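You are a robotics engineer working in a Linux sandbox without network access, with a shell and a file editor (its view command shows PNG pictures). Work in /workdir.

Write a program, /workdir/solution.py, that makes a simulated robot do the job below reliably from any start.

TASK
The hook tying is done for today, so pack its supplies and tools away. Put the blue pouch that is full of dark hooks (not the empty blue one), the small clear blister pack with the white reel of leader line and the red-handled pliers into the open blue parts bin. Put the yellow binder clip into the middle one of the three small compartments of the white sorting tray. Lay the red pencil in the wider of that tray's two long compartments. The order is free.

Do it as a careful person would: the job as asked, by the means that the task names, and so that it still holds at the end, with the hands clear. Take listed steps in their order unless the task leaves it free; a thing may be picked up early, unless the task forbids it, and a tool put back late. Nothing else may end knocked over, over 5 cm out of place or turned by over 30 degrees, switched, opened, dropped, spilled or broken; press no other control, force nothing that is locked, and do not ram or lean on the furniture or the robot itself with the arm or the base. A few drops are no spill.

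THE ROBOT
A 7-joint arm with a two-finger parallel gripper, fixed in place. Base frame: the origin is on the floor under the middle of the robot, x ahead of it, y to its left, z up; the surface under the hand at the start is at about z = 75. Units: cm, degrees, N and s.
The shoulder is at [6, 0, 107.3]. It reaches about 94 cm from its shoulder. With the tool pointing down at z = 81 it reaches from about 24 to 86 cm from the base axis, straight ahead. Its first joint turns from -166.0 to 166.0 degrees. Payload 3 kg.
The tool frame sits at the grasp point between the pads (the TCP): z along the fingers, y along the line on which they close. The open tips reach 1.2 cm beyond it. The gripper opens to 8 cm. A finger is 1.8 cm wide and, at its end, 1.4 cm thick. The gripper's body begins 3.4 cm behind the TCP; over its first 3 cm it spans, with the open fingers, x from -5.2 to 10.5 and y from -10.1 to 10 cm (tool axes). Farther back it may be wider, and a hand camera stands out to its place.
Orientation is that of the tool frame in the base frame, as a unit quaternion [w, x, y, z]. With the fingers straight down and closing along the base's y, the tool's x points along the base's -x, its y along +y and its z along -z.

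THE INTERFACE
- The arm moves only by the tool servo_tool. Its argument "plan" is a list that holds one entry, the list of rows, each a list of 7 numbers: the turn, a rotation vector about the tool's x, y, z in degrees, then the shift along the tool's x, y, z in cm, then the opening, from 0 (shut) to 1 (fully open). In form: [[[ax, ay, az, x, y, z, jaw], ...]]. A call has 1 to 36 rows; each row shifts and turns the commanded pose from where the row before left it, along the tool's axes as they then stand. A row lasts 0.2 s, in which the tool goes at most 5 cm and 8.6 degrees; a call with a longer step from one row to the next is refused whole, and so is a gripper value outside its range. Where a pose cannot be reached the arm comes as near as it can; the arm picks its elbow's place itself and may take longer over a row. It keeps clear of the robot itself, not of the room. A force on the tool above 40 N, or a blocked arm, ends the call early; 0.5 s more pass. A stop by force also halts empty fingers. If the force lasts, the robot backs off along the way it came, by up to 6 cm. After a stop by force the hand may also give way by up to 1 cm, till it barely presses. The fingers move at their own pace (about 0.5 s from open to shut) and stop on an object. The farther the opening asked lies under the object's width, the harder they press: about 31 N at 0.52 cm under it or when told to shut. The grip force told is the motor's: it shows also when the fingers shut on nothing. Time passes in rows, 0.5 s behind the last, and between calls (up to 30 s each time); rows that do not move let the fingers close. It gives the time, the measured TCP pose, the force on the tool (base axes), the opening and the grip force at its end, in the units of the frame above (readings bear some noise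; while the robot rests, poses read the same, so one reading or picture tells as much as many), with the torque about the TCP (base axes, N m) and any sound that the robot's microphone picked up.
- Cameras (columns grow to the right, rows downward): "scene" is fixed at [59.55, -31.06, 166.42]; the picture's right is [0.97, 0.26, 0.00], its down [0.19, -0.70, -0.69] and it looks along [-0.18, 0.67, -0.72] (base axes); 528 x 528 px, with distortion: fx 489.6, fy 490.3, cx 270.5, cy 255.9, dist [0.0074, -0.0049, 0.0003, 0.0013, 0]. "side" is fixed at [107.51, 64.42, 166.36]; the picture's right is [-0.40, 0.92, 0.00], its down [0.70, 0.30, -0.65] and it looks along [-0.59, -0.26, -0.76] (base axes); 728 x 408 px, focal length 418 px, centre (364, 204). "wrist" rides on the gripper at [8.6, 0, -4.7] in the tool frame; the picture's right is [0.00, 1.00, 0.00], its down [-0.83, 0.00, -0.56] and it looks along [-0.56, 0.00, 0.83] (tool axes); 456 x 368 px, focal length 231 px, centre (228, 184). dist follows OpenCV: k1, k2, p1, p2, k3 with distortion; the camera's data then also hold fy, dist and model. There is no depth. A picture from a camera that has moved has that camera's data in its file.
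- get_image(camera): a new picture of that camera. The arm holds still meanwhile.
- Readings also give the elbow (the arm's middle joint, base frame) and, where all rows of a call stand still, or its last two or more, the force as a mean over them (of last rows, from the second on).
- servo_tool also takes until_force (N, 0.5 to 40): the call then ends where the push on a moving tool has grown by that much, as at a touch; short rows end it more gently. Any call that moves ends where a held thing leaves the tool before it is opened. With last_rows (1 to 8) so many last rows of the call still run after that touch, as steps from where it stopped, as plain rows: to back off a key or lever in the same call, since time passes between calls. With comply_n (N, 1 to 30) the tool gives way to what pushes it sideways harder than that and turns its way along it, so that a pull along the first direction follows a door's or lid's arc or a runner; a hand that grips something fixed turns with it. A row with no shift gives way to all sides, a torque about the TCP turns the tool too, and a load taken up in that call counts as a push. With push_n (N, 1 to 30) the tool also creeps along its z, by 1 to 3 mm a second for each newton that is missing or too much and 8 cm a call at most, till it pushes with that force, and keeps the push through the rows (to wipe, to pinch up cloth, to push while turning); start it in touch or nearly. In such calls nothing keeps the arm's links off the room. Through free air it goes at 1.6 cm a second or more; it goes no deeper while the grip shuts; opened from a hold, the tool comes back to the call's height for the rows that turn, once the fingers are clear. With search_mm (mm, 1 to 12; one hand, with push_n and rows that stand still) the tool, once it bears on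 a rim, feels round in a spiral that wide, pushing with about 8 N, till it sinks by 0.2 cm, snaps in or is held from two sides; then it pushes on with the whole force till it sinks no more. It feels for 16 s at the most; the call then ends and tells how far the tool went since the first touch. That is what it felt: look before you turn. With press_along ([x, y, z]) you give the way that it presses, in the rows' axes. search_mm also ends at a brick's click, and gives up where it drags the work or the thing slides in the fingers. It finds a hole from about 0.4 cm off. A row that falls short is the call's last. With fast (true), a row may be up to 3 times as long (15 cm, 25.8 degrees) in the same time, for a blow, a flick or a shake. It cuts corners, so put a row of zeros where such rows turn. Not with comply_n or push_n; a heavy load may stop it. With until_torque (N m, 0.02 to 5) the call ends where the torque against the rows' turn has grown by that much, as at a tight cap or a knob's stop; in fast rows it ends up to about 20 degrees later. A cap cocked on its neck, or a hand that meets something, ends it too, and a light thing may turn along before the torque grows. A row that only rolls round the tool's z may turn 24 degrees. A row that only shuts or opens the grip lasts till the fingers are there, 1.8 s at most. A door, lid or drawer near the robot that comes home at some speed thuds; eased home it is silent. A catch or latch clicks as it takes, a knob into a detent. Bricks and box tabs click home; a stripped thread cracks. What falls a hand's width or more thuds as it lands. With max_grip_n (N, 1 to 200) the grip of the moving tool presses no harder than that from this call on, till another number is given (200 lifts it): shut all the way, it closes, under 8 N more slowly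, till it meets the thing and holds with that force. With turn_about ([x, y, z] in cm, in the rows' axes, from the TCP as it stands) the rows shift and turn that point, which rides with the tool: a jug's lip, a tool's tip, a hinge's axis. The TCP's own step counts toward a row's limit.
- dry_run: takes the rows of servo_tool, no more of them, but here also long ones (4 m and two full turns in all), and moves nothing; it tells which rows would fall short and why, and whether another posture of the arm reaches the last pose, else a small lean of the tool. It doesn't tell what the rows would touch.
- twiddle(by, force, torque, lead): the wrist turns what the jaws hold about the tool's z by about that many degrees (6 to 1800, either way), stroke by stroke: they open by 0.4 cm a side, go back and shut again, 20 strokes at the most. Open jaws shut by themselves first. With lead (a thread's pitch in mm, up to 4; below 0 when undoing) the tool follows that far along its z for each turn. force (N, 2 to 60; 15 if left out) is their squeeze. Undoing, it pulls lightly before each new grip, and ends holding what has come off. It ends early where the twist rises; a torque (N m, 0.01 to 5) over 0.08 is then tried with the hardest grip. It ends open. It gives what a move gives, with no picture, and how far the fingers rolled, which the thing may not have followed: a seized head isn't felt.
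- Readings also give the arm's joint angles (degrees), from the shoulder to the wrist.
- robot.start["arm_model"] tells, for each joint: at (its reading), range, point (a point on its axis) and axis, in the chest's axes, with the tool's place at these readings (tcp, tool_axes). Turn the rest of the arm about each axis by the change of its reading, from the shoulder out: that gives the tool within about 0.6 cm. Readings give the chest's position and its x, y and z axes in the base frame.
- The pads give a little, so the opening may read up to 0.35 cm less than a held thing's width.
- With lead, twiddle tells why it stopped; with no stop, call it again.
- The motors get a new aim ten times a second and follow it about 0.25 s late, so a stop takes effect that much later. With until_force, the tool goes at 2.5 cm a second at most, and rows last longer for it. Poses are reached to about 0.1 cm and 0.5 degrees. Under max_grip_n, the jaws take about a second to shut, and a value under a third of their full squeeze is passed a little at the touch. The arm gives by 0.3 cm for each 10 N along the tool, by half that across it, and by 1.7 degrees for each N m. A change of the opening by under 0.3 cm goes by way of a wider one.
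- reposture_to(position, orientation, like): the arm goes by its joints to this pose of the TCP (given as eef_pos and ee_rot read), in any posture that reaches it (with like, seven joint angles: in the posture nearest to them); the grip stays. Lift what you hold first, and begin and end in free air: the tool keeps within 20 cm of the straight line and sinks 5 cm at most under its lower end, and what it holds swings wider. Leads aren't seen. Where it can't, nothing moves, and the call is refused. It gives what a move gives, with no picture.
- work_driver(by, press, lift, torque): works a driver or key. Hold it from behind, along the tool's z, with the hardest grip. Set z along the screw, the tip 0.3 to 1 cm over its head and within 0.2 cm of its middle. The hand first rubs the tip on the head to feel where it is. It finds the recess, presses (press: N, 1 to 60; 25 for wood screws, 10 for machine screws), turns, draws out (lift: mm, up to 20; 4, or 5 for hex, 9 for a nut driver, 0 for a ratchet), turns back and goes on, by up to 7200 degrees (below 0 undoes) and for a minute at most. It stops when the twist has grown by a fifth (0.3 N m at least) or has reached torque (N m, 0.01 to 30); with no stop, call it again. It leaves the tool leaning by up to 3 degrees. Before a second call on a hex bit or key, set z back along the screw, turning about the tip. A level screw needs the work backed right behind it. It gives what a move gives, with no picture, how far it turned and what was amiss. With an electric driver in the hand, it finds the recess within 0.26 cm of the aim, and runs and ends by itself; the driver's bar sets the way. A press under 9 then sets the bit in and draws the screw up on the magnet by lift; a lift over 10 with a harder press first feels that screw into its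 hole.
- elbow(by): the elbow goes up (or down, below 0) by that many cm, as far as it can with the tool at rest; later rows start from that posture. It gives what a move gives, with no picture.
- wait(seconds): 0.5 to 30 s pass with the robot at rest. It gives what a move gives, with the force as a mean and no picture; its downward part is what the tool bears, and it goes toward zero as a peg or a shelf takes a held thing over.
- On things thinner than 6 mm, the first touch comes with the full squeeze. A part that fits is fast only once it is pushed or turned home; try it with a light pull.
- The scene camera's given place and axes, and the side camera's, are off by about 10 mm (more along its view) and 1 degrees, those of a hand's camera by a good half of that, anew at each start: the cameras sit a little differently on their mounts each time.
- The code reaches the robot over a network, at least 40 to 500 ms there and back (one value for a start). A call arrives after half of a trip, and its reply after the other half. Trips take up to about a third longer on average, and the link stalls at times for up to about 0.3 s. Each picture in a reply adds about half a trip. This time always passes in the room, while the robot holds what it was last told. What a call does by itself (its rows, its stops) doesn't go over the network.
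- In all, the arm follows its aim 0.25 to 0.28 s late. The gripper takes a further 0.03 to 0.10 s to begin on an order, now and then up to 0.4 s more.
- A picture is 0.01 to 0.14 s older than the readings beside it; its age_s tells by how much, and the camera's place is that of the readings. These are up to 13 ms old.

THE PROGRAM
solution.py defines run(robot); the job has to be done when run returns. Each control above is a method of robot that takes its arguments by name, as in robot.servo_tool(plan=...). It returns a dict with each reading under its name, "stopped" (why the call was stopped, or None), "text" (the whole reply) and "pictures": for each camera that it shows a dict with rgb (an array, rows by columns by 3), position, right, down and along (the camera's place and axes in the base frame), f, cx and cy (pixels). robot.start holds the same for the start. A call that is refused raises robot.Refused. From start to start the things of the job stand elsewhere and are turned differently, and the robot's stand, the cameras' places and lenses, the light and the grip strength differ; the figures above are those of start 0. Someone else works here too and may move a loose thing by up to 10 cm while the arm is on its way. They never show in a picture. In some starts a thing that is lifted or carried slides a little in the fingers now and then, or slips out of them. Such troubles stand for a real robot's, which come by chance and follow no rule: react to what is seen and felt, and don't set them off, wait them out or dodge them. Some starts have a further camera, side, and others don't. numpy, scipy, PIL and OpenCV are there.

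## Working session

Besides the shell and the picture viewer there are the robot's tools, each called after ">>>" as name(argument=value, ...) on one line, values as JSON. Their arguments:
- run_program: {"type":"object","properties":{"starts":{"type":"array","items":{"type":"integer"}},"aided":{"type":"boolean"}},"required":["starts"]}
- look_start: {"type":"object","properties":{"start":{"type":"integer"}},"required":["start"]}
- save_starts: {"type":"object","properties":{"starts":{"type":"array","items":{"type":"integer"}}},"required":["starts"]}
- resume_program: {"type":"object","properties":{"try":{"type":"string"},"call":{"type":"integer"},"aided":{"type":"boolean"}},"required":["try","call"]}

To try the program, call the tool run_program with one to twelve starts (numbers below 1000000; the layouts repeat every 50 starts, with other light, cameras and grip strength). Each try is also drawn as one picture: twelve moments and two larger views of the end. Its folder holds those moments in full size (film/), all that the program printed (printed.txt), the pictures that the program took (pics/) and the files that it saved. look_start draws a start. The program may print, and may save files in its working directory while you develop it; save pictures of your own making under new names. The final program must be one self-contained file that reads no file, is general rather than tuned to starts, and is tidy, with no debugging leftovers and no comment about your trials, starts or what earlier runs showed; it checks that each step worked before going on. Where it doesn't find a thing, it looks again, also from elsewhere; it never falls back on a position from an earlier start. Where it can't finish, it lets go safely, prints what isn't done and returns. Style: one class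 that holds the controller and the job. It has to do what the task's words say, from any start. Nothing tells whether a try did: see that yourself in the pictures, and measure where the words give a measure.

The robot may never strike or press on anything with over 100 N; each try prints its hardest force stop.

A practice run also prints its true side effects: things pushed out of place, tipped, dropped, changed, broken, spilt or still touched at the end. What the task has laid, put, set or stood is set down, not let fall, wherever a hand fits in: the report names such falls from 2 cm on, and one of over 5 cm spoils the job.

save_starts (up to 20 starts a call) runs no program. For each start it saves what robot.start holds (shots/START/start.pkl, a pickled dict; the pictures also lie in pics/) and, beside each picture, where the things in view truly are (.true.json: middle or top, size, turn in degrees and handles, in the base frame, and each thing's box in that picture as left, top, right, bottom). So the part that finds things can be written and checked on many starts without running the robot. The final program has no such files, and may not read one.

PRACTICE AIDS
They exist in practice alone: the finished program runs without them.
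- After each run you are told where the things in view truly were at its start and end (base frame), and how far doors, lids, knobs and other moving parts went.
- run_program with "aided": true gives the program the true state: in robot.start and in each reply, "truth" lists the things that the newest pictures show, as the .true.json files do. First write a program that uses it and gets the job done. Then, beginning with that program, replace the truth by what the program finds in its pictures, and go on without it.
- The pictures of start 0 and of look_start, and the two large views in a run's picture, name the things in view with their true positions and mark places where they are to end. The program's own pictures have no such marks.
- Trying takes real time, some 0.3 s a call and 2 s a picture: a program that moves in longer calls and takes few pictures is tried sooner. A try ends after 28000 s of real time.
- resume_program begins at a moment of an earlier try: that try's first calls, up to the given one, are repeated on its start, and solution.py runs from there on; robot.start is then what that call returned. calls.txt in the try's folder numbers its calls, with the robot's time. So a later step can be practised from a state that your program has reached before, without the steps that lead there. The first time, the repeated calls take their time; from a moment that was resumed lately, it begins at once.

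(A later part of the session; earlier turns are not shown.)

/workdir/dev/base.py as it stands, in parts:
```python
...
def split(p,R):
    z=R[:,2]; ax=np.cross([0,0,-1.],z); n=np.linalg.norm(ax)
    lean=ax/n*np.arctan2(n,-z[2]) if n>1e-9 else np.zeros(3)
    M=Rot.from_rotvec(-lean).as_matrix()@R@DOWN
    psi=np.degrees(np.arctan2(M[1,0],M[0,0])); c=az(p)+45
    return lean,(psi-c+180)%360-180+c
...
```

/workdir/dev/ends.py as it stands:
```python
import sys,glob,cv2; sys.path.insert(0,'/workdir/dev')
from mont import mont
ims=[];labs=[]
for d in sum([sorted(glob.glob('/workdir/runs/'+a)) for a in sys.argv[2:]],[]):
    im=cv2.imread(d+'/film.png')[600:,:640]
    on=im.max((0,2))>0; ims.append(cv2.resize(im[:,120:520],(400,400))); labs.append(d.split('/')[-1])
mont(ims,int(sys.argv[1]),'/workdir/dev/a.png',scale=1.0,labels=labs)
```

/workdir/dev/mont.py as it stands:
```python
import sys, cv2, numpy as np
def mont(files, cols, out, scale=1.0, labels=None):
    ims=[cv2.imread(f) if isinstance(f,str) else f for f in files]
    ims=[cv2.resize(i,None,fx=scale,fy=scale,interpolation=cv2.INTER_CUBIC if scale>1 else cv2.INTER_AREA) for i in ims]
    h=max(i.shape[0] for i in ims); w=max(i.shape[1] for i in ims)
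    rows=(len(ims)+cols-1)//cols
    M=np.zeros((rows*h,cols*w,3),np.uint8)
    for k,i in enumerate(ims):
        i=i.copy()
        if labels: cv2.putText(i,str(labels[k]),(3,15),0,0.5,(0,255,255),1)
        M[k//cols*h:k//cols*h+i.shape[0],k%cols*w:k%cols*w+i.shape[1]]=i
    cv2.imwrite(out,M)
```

>>> run_program(starts=[4003,4007,4011,4015,4019,4023,4027,4031,4035,4039,4043,4047])

```text
start 4003: the program ran to its end; ended at 315 s after 154 calls; force stops 0; side effects: none; picture: runs/056_start4003/film.png
truly, at the start (base frame, cm): hook pouch middle [57.5, 53.2, 76.0]; blue bin top [59.5, 9.8, 75.4], turned -149.0 degrees; leader line pack middle [38.0, 48.0, 76.0], turned 132.0 degrees; rig tray top [10.7, 59.6, 75.4], turned -119.0 degrees; pliers middle [46.8, 32.4, 75.8], turned -36.0 degrees; pencil middle [75.7, 37.4, 75.4], turned -165.0 degrees; rig tray top [15.9, 56.8, 75.4], turned -119.0 degrees; parts bin middle [59.5, 9.8, 81.2], turned -149.0 degrees
truly, at the end (base frame, cm): hook pouch middle [57.2, 13.5, 79.3]; blue bin top [59.5, 9.8, 75.4], turned -149.0 degrees; binder clip middle [10.6, 59.7, 75.8], turned -28.0 degrees; rig tray top [10.7, 59.6, 75.4], turned -119.0 degrees; pliers middle [60.1, 10.2, 76.2], turned 122.0 degrees; pencil middle [16.2, 57.2, 75.8], turned -119.0 degrees; rig tray top [15.9, 56.8, 75.4], turned -119.0 degrees; sorting tray middle [14.1, 57.8, 76.7], turned -119.0 degrees; clip jaw middle [9.7, 60.2, 76.3], turned to -0.0 degrees (shut 0.0, open 24.0)
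truly, parts that move: clip jaw turns from 0 (shut) to 24 (open) degrees: -0 at the start, -0 to -0 on the way, -0 at the end
Trouble: stopped in row 10: the held thing left the tool; the commanded pose is now the measured one
Everything is put away.

start 4007: the program ran to its end; ended at 342 s after 138 calls; force stops 0; side effects: none; picture: runs/056_start4007/film.png
truly, at the start (base frame, cm): hook pouch middle [54.0, 56.7, 76.0]; blue bin top [57.6, 9.8, 75.4], turned -80.0 degrees; leader line pack middle [33.7, 52.0, 76.0], turned -129.0 degrees; binder clip middle [23.4, 34.2, 75.4], turned 71.0 degrees; rig tray top [12.9, 62.9, 75.4], turned 95.0 degrees; pliers middle [33.4, 32.5, 75.8], turned -115.0 degrees; pencil middle [77.4, 33.2, 75.4], turned -47.0 degrees; rig tray top [7.0, 62.4, 75.4], turned 95.0 degrees; clip jaw middle [23.0, 33.3, 75.9], turned to -0.0 degrees (shut 0.0, open 24.0); parts bin middle [57.6, 9.8, 81.2], turned -80.0 degrees
truly, at the end (base frame, cm): hook pouch middle [53.9, 11.6, 78.5]; blue bin top [57.6, 9.8, 75.4], turned -80.0 degrees; leader line pack middle [55.3, 7.7, 77.8], turned -170.0 degrees; binder clip middle [13.3, 63.3, 75.8], turned -174.0 degrees; rig tray top [12.9, 63.1, 75.4], turned 95.0 degrees; pliers middle [57.3, 10.8, 76.2], turned -169.0 degrees; pencil middle [7.3, 63.5, 75.8], turned -83.0 degrees; rig tray top [7.0, 62.5, 75.4], turned 95.0 degrees; sorting tray middle [9.1, 62.7, 76.7], turned 95.0 degrees; clip jaw middle [14.3, 63.4, 76.3], turned to -0.0 degrees (shut 0.0, open 24.0)
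truly, parts that move: clip jaw turns from 0 (shut) to 24 (open) degrees: -0 at the start, -0 to -0 on the way, -0 at the end
Everything is put away.

start 4011: the program ran to its end; ended at 335 s after 150 calls; force stops 0; side effects: none; picture: runs/056_start4011/film.png
truly, at the start (base frame, cm): hook pouch middle [50.5, 60.3, 76.0]; blue bin top [72.1, 19.8, 75.4], turned 122.0 degrees; leader line pack middle [24.7, 50.4, 76.0], turned -62.0 degrees; binder clip middle [35.6, 49.3, 75.4], turned 14.0 degrees; rig tray top [10.1, 64.8, 75.4], turned 106.0 degrees; pliers middle [30.0, 36.3, 75.8], turned -170.0 degrees; pencil middle [58.3, 46.2, 75.4], turned 51.0 degrees; rig tray top [4.4, 63.1, 75.4], turned 106.0 degrees; sorting tray middle [6.4, 63.7, 76.7], turned 106.0 degrees
truly, at the end (base frame, cm): hook pouch middle [74.8, 23.5, 78.6]; blue bin top [72.1, 19.8, 75.4], turned 122.0 degrees; leader line pack middle [75.1, 19.5, 77.8], turned -143.0 degrees; binder clip middle [10.1, 64.8, 75.8], turned -165.0 degrees; rig tray top [10.1, 64.8, 75.4], turned 106.0 degrees; pliers middle [73.0, 19.4, 76.2], turned 31.0 degrees; pencil middle [4.2, 63.9, 75.8], turned -74.0 degrees; rig tray top [4.4, 63.1, 75.4], turned 106.0 degrees; sorting tray middle [6.4, 63.7, 76.7], turned 106.0 degrees; clip jaw middle [11.1, 65.0, 76.3], turned to -0.0 degrees (shut 0.0, open 24.0)
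truly, parts that move: clip jaw turns from 0 (shut) to 24 (open) degrees: -0 at the start, -0 to -0 on the way, -0 at the end
Trouble: the pencil did not stay in place
Everything is put away.

start 4015: the program ran to its end; ended at 332 s after 138 calls; force stops 0; side effects: none; picture: runs/056_start4015/film.png
truly, at the start (base frame, cm): hook pouch middle [57.5, 53.2, 76.0]; blue bin top [61.3, 10.5, 75.4], turned -109.0 degrees; leader line pack middle [27.1, 39.8, 76.0], turned 49.0 degrees; binder clip middle [36.9, 23.5, 75.4], turned -157.0 degrees; rig tray top [16.0, 57.5, 75.4], turned 140.0 degrees; pliers middle [43.0, 30.3, 75.8], turned 147.0 degrees; pencil middle [83.2, 25.8, 75.4], turned -12.0 degrees; rig tray top [12.2, 52.9, 75.4], turned 140.0 degrees; parts bin middle [61.3, 10.5, 81.2], turned -109.0 degrees; clip jaw middle [37.8, 23.9, 75.9], turned to -0.0 degrees (shut 0.0, open 24.0)
truly, at the end (base frame, cm): hook pouch middle [58.4, 11.3, 80.1]; blue bin top [61.3, 10.5, 75.4], turned -109.0 degrees; leader line pack middle [58.9, 11.4, 77.8], turned -20.0 degrees; binder clip middle [15.9, 57.6, 75.8], turned 140.0 degrees; rig tray top [16.0, 57.5, 75.4], turned 141.0 degrees; pliers middle [60.3, 10.4, 76.2], turned -19.0 degrees; pencil middle [11.8, 53.3, 75.8], turned -39.0 degrees; rig tray top [12.2, 52.9, 75.4], turned 141.0 degrees; sorting tray middle [13.6, 54.6, 76.7], turned 141.0 degrees; clip jaw middle [16.6, 56.9, 76.3], turned to -0.0 degrees (shut 0.0, open 24.0)
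truly, parts that move: clip jaw turns from 0 (shut) to 24 (open) degrees: -0 at the start, -0 to -0 on the way, -0 at the end
Everything is put away.

start 4019: the program ran to its end; ended at 319 s after 134 calls; force stops 0; side effects: none; picture: runs/056_start4019/film.png
truly, at the start (base frame, cm): hook pouch middle [57.5, 53.2, 76.0]; blue bin top [77.6, 16.9, 75.4], turned -133.0 degrees; leader line pack middle [35.3, 27.3, 76.0], turned 13.0 degrees; binder clip middle [40.3, 40.4, 75.4], turned -180.0 degrees; rig tray top [13.2, 56.6, 75.4], turned -56.0 degrees; pliers middle [48.8, 25.1, 75.8], turned -137.0 degrees; pencil middle [62.4, 36.8, 75.4], turned -160.0 degrees; rig tray top [18.1, 59.9, 75.4], turned -56.0 degrees; sorting tray middle [16.4, 58.7, 76.7], turned -56.0 degrees; clip jaw middle [41.4, 40.4, 75.9], turned to -0.0 degrees (shut 0.0, open 24.0)
truly, at the end (base frame, cm): hook pouch middle [76.3, 18.5, 79.8]; blue bin top [77.6, 16.9, 75.4], turned -133.0 degrees; leader line pack middle [75.8, 18.6, 77.9], turned -43.0 degrees; binder clip middle [13.2, 56.3, 75.8], turned 124.0 degrees; rig tray top [13.1, 56.5, 75.4], turned -56.0 degrees; pliers middle [77.8, 17.5, 76.2], turned 136.0 degrees; pencil middle [18.1, 59.9, 75.8], turned 125.0 degrees; rig tray top [18.0, 59.8, 75.4], turned -56.0 degrees; clip jaw middle [13.8, 55.4, 76.3], turned to -0.0 degrees (shut 0.0, open 24.0); sorting tray middle [16.3, 58.7, 76.7], turned -56.0 degrees
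truly, parts that move: clip jaw turns from 0 (shut) to 24 (open) degrees: -0 at the start, -0 to -0 on the way, -0 at the end
Everything is put away.

start 4023: the program ran to its end; ended at 308 s after 134 calls; force stops 0; side effects: none; picture: runs/056_start4023/film.png
truly, at the start (base frame, cm): hook pouch middle [78.3, 6.9, 76.0]; blue bin top [56.5, -33.6, 75.4], turned -35.0 degrees; leader line pack middle [42.2, 25.6, 76.0], turned 106.0 degrees; binder clip middle [42.7, -4.8, 75.4], turned -23.0 degrees; rig tray top [46.1, 47.8, 75.4], turned -107.0 degrees; pliers middle [54.7, -2.4, 75.8], turned -92.0 degrees; pencil middle [85.2, -14.4, 75.4], turned -86.0 degrees; rig tray top [51.7, 46.1, 75.4], turned -107.0 degrees; clip jaw middle [41.7, -4.4, 75.9], turned to -0.0 degrees (shut 0.0, open 24.0); parts bin middle [56.5, -33.6, 81.2], turned -35.0 degrees
truly, at the end (base frame, cm): hook pouch middle [54.7, -35.1, 80.4]; blue bin top [56.5, -33.6, 75.4], turned -35.0 degrees; leader line pack middle [55.0, -35.6, 77.8], turned -125.0 degrees; binder clip middle [46.0, 48.0, 75.8], turned 162.0 degrees; rig tray top [46.1, 47.8, 75.4], turned -107.0 degrees; pliers middle [56.7, -34.2, 76.2], turned 56.0 degrees; pencil middle [51.8, 46.6, 75.8], turned -107.0 degrees; rig tray top [51.7, 46.1, 75.4], turned -107.0 degrees; clip jaw middle [47.0, 47.7, 76.3], turned to -0.0 degrees (shut 0.0, open 24.0); sorting tray middle [49.7, 46.7, 76.7], turned -107.0 degrees
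truly, parts that move: clip jaw turns from 0 (shut) to 24 (open) degrees: -0 at the start, -0 to -0 on the way, -0 at the end
Everything is put away.

start 4027: the program ran to its end; ended at 319 s after 134 calls; force stops 0; side effects: none; picture: runs/056_start4027/film.png
truly, at the start (base frame, cm): hook pouch middle [57.5, 60.3, 76.0]; leader line pack middle [33.1, 57.8, 76.0], turned -77.0 degrees; binder clip middle [35.0, 34.3, 75.4], turned -162.0 degrees; rig tray top [12.8, 61.5, 75.4], turned 48.0 degrees; pliers middle [57.8, 25.1, 75.8], turned 2.0 degrees; pencil middle [64.1, 39.1, 75.4], turned 131.0 degrees; rig tray top [8.4, 65.4, 75.4], turned 48.0 degrees; clip jaw middle [35.9, 34.6, 75.9], turned to -0.0 degrees (shut 0.0, open 24.0)
truly, at the end (base frame, cm): hook pouch middle [83.2, 10.2, 79.9]; leader line pack middle [82.5, 10.9, 77.9], turned 175.0 degrees; binder clip middle [12.7, 61.7, 75.8], turned 139.0 degrees; rig tray top [12.9, 61.5, 75.4], turned 48.0 degrees; pencil middle [8.9, 65.8, 75.8], turned -131.0 degrees; rig tray top [8.4, 65.5, 75.4], turned 48.0 degrees; clip jaw middle [13.4, 61.1, 76.3], turned to -0.0 degrees (shut 0.0, open 24.0); sorting tray middle [10.0, 64.1, 76.7], turned 48.0 degrees
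truly, parts that move: clip jaw turns from 0 (shut) to 24 (open) degrees: -0 at the start, -0 to -0 on the way, -0 at the end
Everything is put away.

start 4031: the program ran to its end; ended at 333 s after 162 calls; force stops 0; side effects: none; picture: runs/056_start4031/film.png
truly, at the start (base frame, cm): hook pouch middle [54.0, 63.8, 76.0]; blue bin top [67.6, 27.7, 75.4], turned 57.0 degrees; leader line pack middle [43.1, 49.9, 76.0], turned 99.0 degrees; binder clip middle [27.7, 51.0, 75.4], turned -141.0 degrees; rig tray top [7.5, 70.7, 75.4], turned -156.0 degrees; pliers middle [51.6, 39.0, 75.8], turned -154.0 degrees; pencil middle [73.0, 45.5, 75.4], turned -11.0 degrees; rig tray top [9.9, 65.2, 75.4], turned -156.0 degrees; clip jaw middle [28.5, 51.7, 75.9], turned to -0.0 degrees (shut 0.0, open 24.0); parts bin middle [67.6, 27.7, 81.2], turned 57.0 degrees
truly, at the end (base frame, cm): hook pouch middle [70.4, 25.6, 80.0]; leader line pack middle [68.8, 24.9, 77.8], turned -33.0 degrees; binder clip middle [7.4, 70.5, 75.8], turned 115.0 degrees; rig tray top [7.5, 70.6, 75.4], turned -156.0 degrees; pliers middle [67.1, 27.1, 76.2], turned -28.0 degrees; pencil middle [9.2, 65.0, 75.8], turned 24.0 degrees; rig tray top [9.9, 65.2, 75.4], turned -156.0 degrees; sorting tray middle [9.0, 67.2, 76.7], turned -156.0 degrees; clip jaw middle [7.8, 69.6, 76.3], turned to -0.0 degrees (shut 0.0, open 24.0)
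truly, parts that move: clip jaw turns from 0 (shut) to 24 (open) degrees: -0 at the start, -0 to -0 on the way, -0 at the end
Trouble: the pack did not stay in place
Everything is put away.

start 4035: the program ran to its end; ended at 317 s after 142 calls; force stops 0; side effects: none; picture: runs/056_start4035/film.png
truly, at the start (base frame, cm): hook pouch middle [83.3, -3.1, 76.0]; blue bin top [76.8, -52.0, 75.4], turned 8.0 degrees; leader line pack middle [63.7, 11.5, 76.0], turned -70.0 degrees; binder clip middle [52.1, -1.1, 75.4], turned 1.0 degrees; rig tray top [48.5, 41.7, 75.4], turned -80.0 degrees; pliers middle [55.1, -26.3, 75.8], turned -135.0 degrees; pencil middle [85.5, -26.1, 75.4], turned 138.0 degrees; rig tray top [54.3, 42.8, 75.4], turned -80.0 degrees; clip jaw middle [51.1, -1.1, 75.9], turned to -0.0 degrees (shut 0.0, open 24.0)
truly, at the end (base frame, cm): hook pouch middle [73.0, -53.2, 78.7]; blue bin top [76.8, -52.0, 75.4], turned 8.0 degrees; leader line pack middle [78.6, -52.1, 77.6], turned 96.0 degrees; rig tray top [48.5, 41.7, 75.4], turned -80.0 degrees; pliers middle [74.8, -52.7, 76.2], turned -83.0 degrees; pencil middle [54.4, 42.4, 75.8], turned 100.0 degrees; rig tray top [54.3, 42.8, 75.4], turned -80.0 degrees; clip jaw middle [48.9, 41.1, 76.3], turned to -0.0 degrees (shut 0.0, open 24.0); sorting tray middle [52.2, 42.4, 76.7], turned -80.0 degrees
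truly, parts that move: clip jaw turns from 0 (shut) to 24 (open) degrees: -0 at the start, -0 to -0 on the way, -0 at the end
Everything is put away.

start 4039: the program ran to its end; ended at 304 s after 156 calls; force stops 0; side effects: none; picture: runs/056_start4039/film.png
truly, at the start (base frame, cm): hook pouch middle [54.0, 56.8, 76.0]; blue bin top [73.8, 40.3, 75.4], turned 46.0 degrees; leader line pack middle [43.5, 42.9, 76.0], turned 27.0 degrees; binder clip middle [18.1, 42.4, 75.4], turned 142.0 degrees; rig tray top [6.8, 61.6, 75.4], turned 129.0 degrees; pliers middle [31.4, 31.2, 75.8], turned 115.0 degrees; pencil middle [78.5, 23.9, 75.4], turned 41.0 degrees; rig tray top [2.2, 57.9, 75.4], turned 129.0 degrees
truly, at the end (base frame, cm): hook pouch middle [74.9, 38.7, 79.9]; leader line pack middle [74.7, 37.5, 77.8], turned -44.0 degrees; rig tray top [6.8, 61.6, 75.4], turned 129.0 degrees; pliers middle [75.2, 39.8, 76.2], turned 137.0 degrees; pencil middle [2.3, 57.7, 75.8], turned 130.0 degrees; rig tray top [2.2, 57.9, 75.4], turned 129.0 degrees; sorting tray middle [3.9, 59.2, 76.7], turned 129.0 degrees; clip jaw middle [7.3, 61.2, 76.3], turned to -0.0 degrees (shut 0.0, open 24.0)
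truly, parts that move: clip jaw turns from 0 (shut) to 24 (open) degrees: -0 at the start, -0 to -0 on the way, -0 at the end
Trouble: stopped in row 26: the held thing left the tool; the commanded pose is now the measured one
Everything is put away.

start 4043: the program ran to its end; ended at 358 s after 136 calls; force stops 0; side effects: none; picture: runs/056_start4043/film.png
truly, at the start (base frame, cm): hook pouch middle [50.5, 53.2, 76.0]; blue bin top [55.2, 24.1, 75.4], turned -151.0 degrees; leader line pack middle [24.5, 27.2, 76.0], turned -78.0 degrees; binder clip middle [11.3, 40.9, 75.4], turned -58.0 degrees; rig tray top [-1.7, 63.0, 75.4], turned -68.0 degrees; pliers middle [28.9, 43.4, 75.8], turned 114.0 degrees; pencil middle [73.3, 30.8, 75.4], turned -66.0 degrees; rig tray top [3.8, 65.1, 75.4], turned -68.0 degrees; clip jaw middle [10.8, 41.8, 75.9], turned to -0.0 degrees (shut 0.0, open 24.0)
truly, at the end (base frame, cm): hook pouch middle [54.0, 25.7, 80.4]; blue bin top [55.2, 24.1, 75.4], turned -151.0 degrees; leader line pack middle [54.0, 26.3, 77.8], turned 119.0 degrees; binder clip middle [-2.0, 62.5, 75.8], turned 21.0 degrees; rig tray top [-1.7, 62.9, 75.4], turned -68.0 degrees; pliers middle [55.6, 24.9, 76.2], turned 119.0 degrees; pencil middle [3.5, 65.3, 75.8], turned -68.0 degrees; rig tray top [3.8, 65.1, 75.4], turned -68.0 degrees; clip jaw middle [-3.0, 62.2, 76.3], turned to -0.0 degrees (shut 0.0, open 24.0); sorting tray middle [1.8, 64.3, 76.7], turned -68.0 degrees
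truly, parts that move: clip jaw turns from 0 (shut) to 24 (open) degrees: -0 at the start, -0 to -0 on the way, -0 at the end
Everything is put away.

start 4047: the program ran to its end; ended at 365 s after 173 calls; force stops 0; side effects: none; picture: runs/056_start4047/film.png
truly, at the start (base frame, cm): hook pouch middle [54.0, 56.7, 76.0]; leader line pack middle [45.4, 39.2, 76.0], turned -158.0 degrees; binder clip middle [26.5, 54.6, 75.4], turned 45.0 degrees; rig tray top [12.5, 69.2, 75.4], turned 131.0 degrees; pliers middle [32.3, 26.8, 75.8], turned -44.0 degrees; pencil middle [72.9, 41.8, 75.4], turned -27.0 degrees; rig tray top [8.0, 65.4, 75.4], turned 131.0 degrees; parts bin middle [64.1, 3.5, 81.2], turned -56.0 degrees
truly, at the end (base frame, cm): hook pouch middle [61.2, 4.5, 79.4]; leader line pack middle [62.8, 1.1, 77.8], turned -146.0 degrees; binder clip middle [12.4, 69.3, 75.8], turned 131.0 degrees; rig tray top [12.5, 69.2, 75.4], turned 131.0 degrees; pencil middle [7.4, 66.2, 75.8], turned -49.0 degrees; rig tray top [8.0, 65.4, 75.4], turned 131.0 degrees; sorting tray middle [9.6, 66.7, 76.7], turned 131.0 degrees; clip jaw middle [13.1, 68.5, 76.3], turned to -0.0 degrees (shut 0.0, open 24.0)
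truly, parts that move: clip jaw turns from 0 (shut) to 24 (open) degrees: -0 at the start, -0 to -0 on the way, -0 at the end
Trouble: no proper hold on the pencil
Trouble: stopped in row 7: the held thing left the tool; the commanded pose is now the measured one
Everything is put away.
```

```bash
cd /workdir && md5sum solution.py dev/main_v14.py runs/056_start4047/solution.py && python dev/ends.py 4 "056*"
```

```text
1b3dba0165679e4b800e1c32a22e1e47  solution.py
1b3dba0165679e4b800e1c32a22e1e47  dev/main_v14.py
1b3dba0165679e4b800e1c32a22e1e47  runs/056_start4047/solution.py
```

View /workdir/dev/a.png

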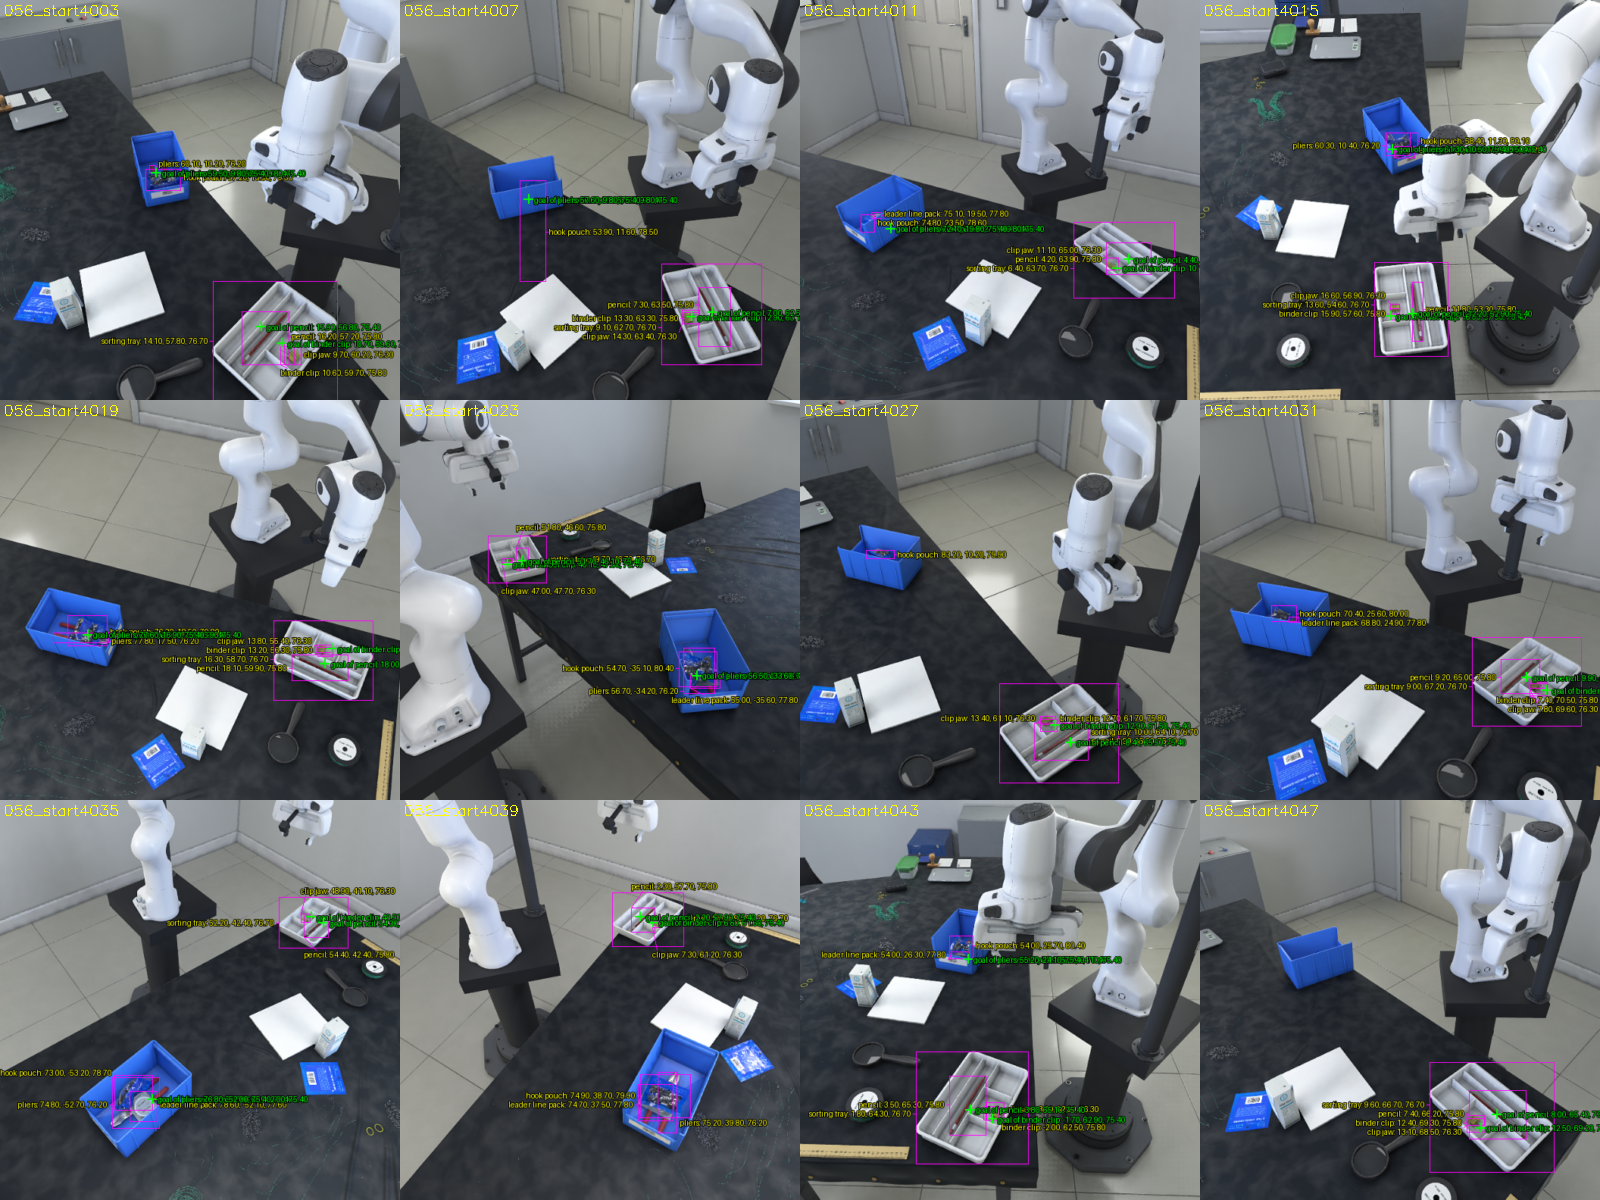

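```bash
cd /workdir && cat > /tmp/w.py <<'E'
import glob,json,sys,cv2,numpy as np
sys.path.insert(0,'/workdir/dev')
from mont import mont
ims=[];labs=[]
for s,b in ((4003,(59.5,9.8)),(4027,(80,10)),(4047,(64.1,3.5)),(4007,(57.6,9.8))):
    got=[]
    for f in sorted(glob.glob(f'runs/056_start{s}/pics/*_wrist.json')):
        j=json.load(open(f)); p=np.array(j['position']); a=np.array(j['along'])
        if a[2]>-0.9: continue
        hit=p+a*(75-p[2])/a[2]
        if np.hypot(*(hit[:2]-b))<6 and 105<p[2]<110.5: got.append(f)
    for f in got[-3:]:
        ims.append(cv2.imread(f.replace('.json','.png'))); labs.append(f'{s} '+f.split('/')[-1][:3])
im=cv2.imread('runs/056_start4007/film.png')[600:,:640]
cv2.imwrite('dev/b.png',cv2.resize(im[230:340,200:330],None,fx=4,fy=4,interpolation=cv2.INTER_CUBIC))
mont(ims,3,'dev/a.png',scale=0.8,labels=labs); print(labs)
E
python /tmp/w.py
```

```text
['4003 069', '4003 094', '4003 119', '4027 070', '4027 093', '4027 119', '4047 070', '4047 094', '4047 120', '4007 070', '4007 094', '4007 120']
```

View /workdir/dev/a.png

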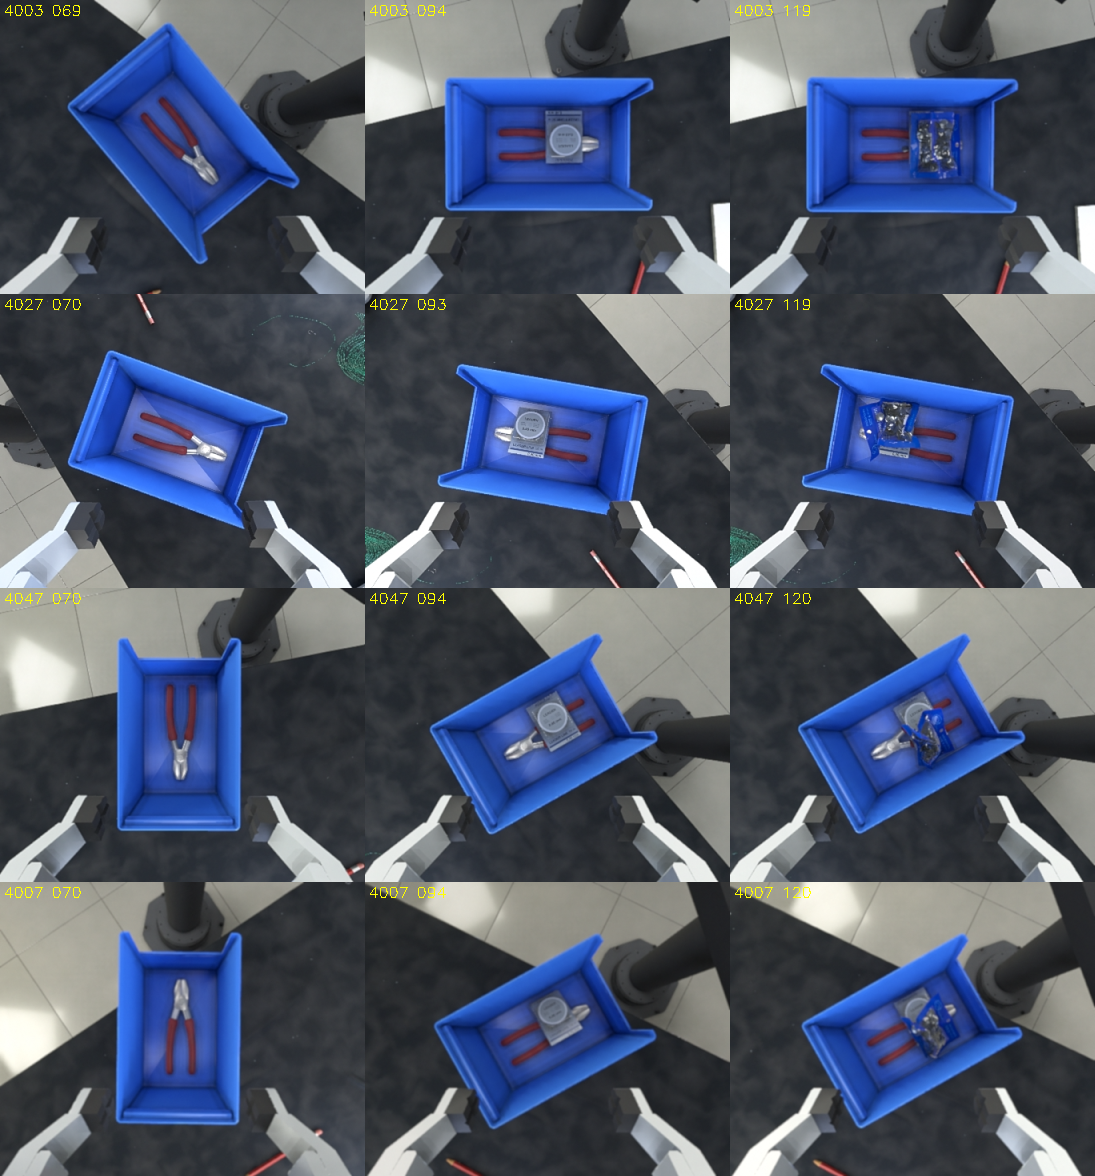

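View /workdir/dev/b.png

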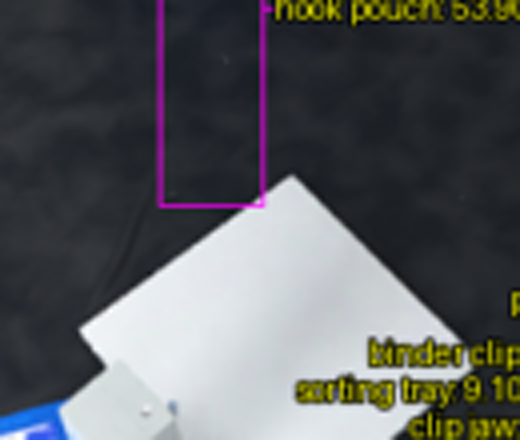

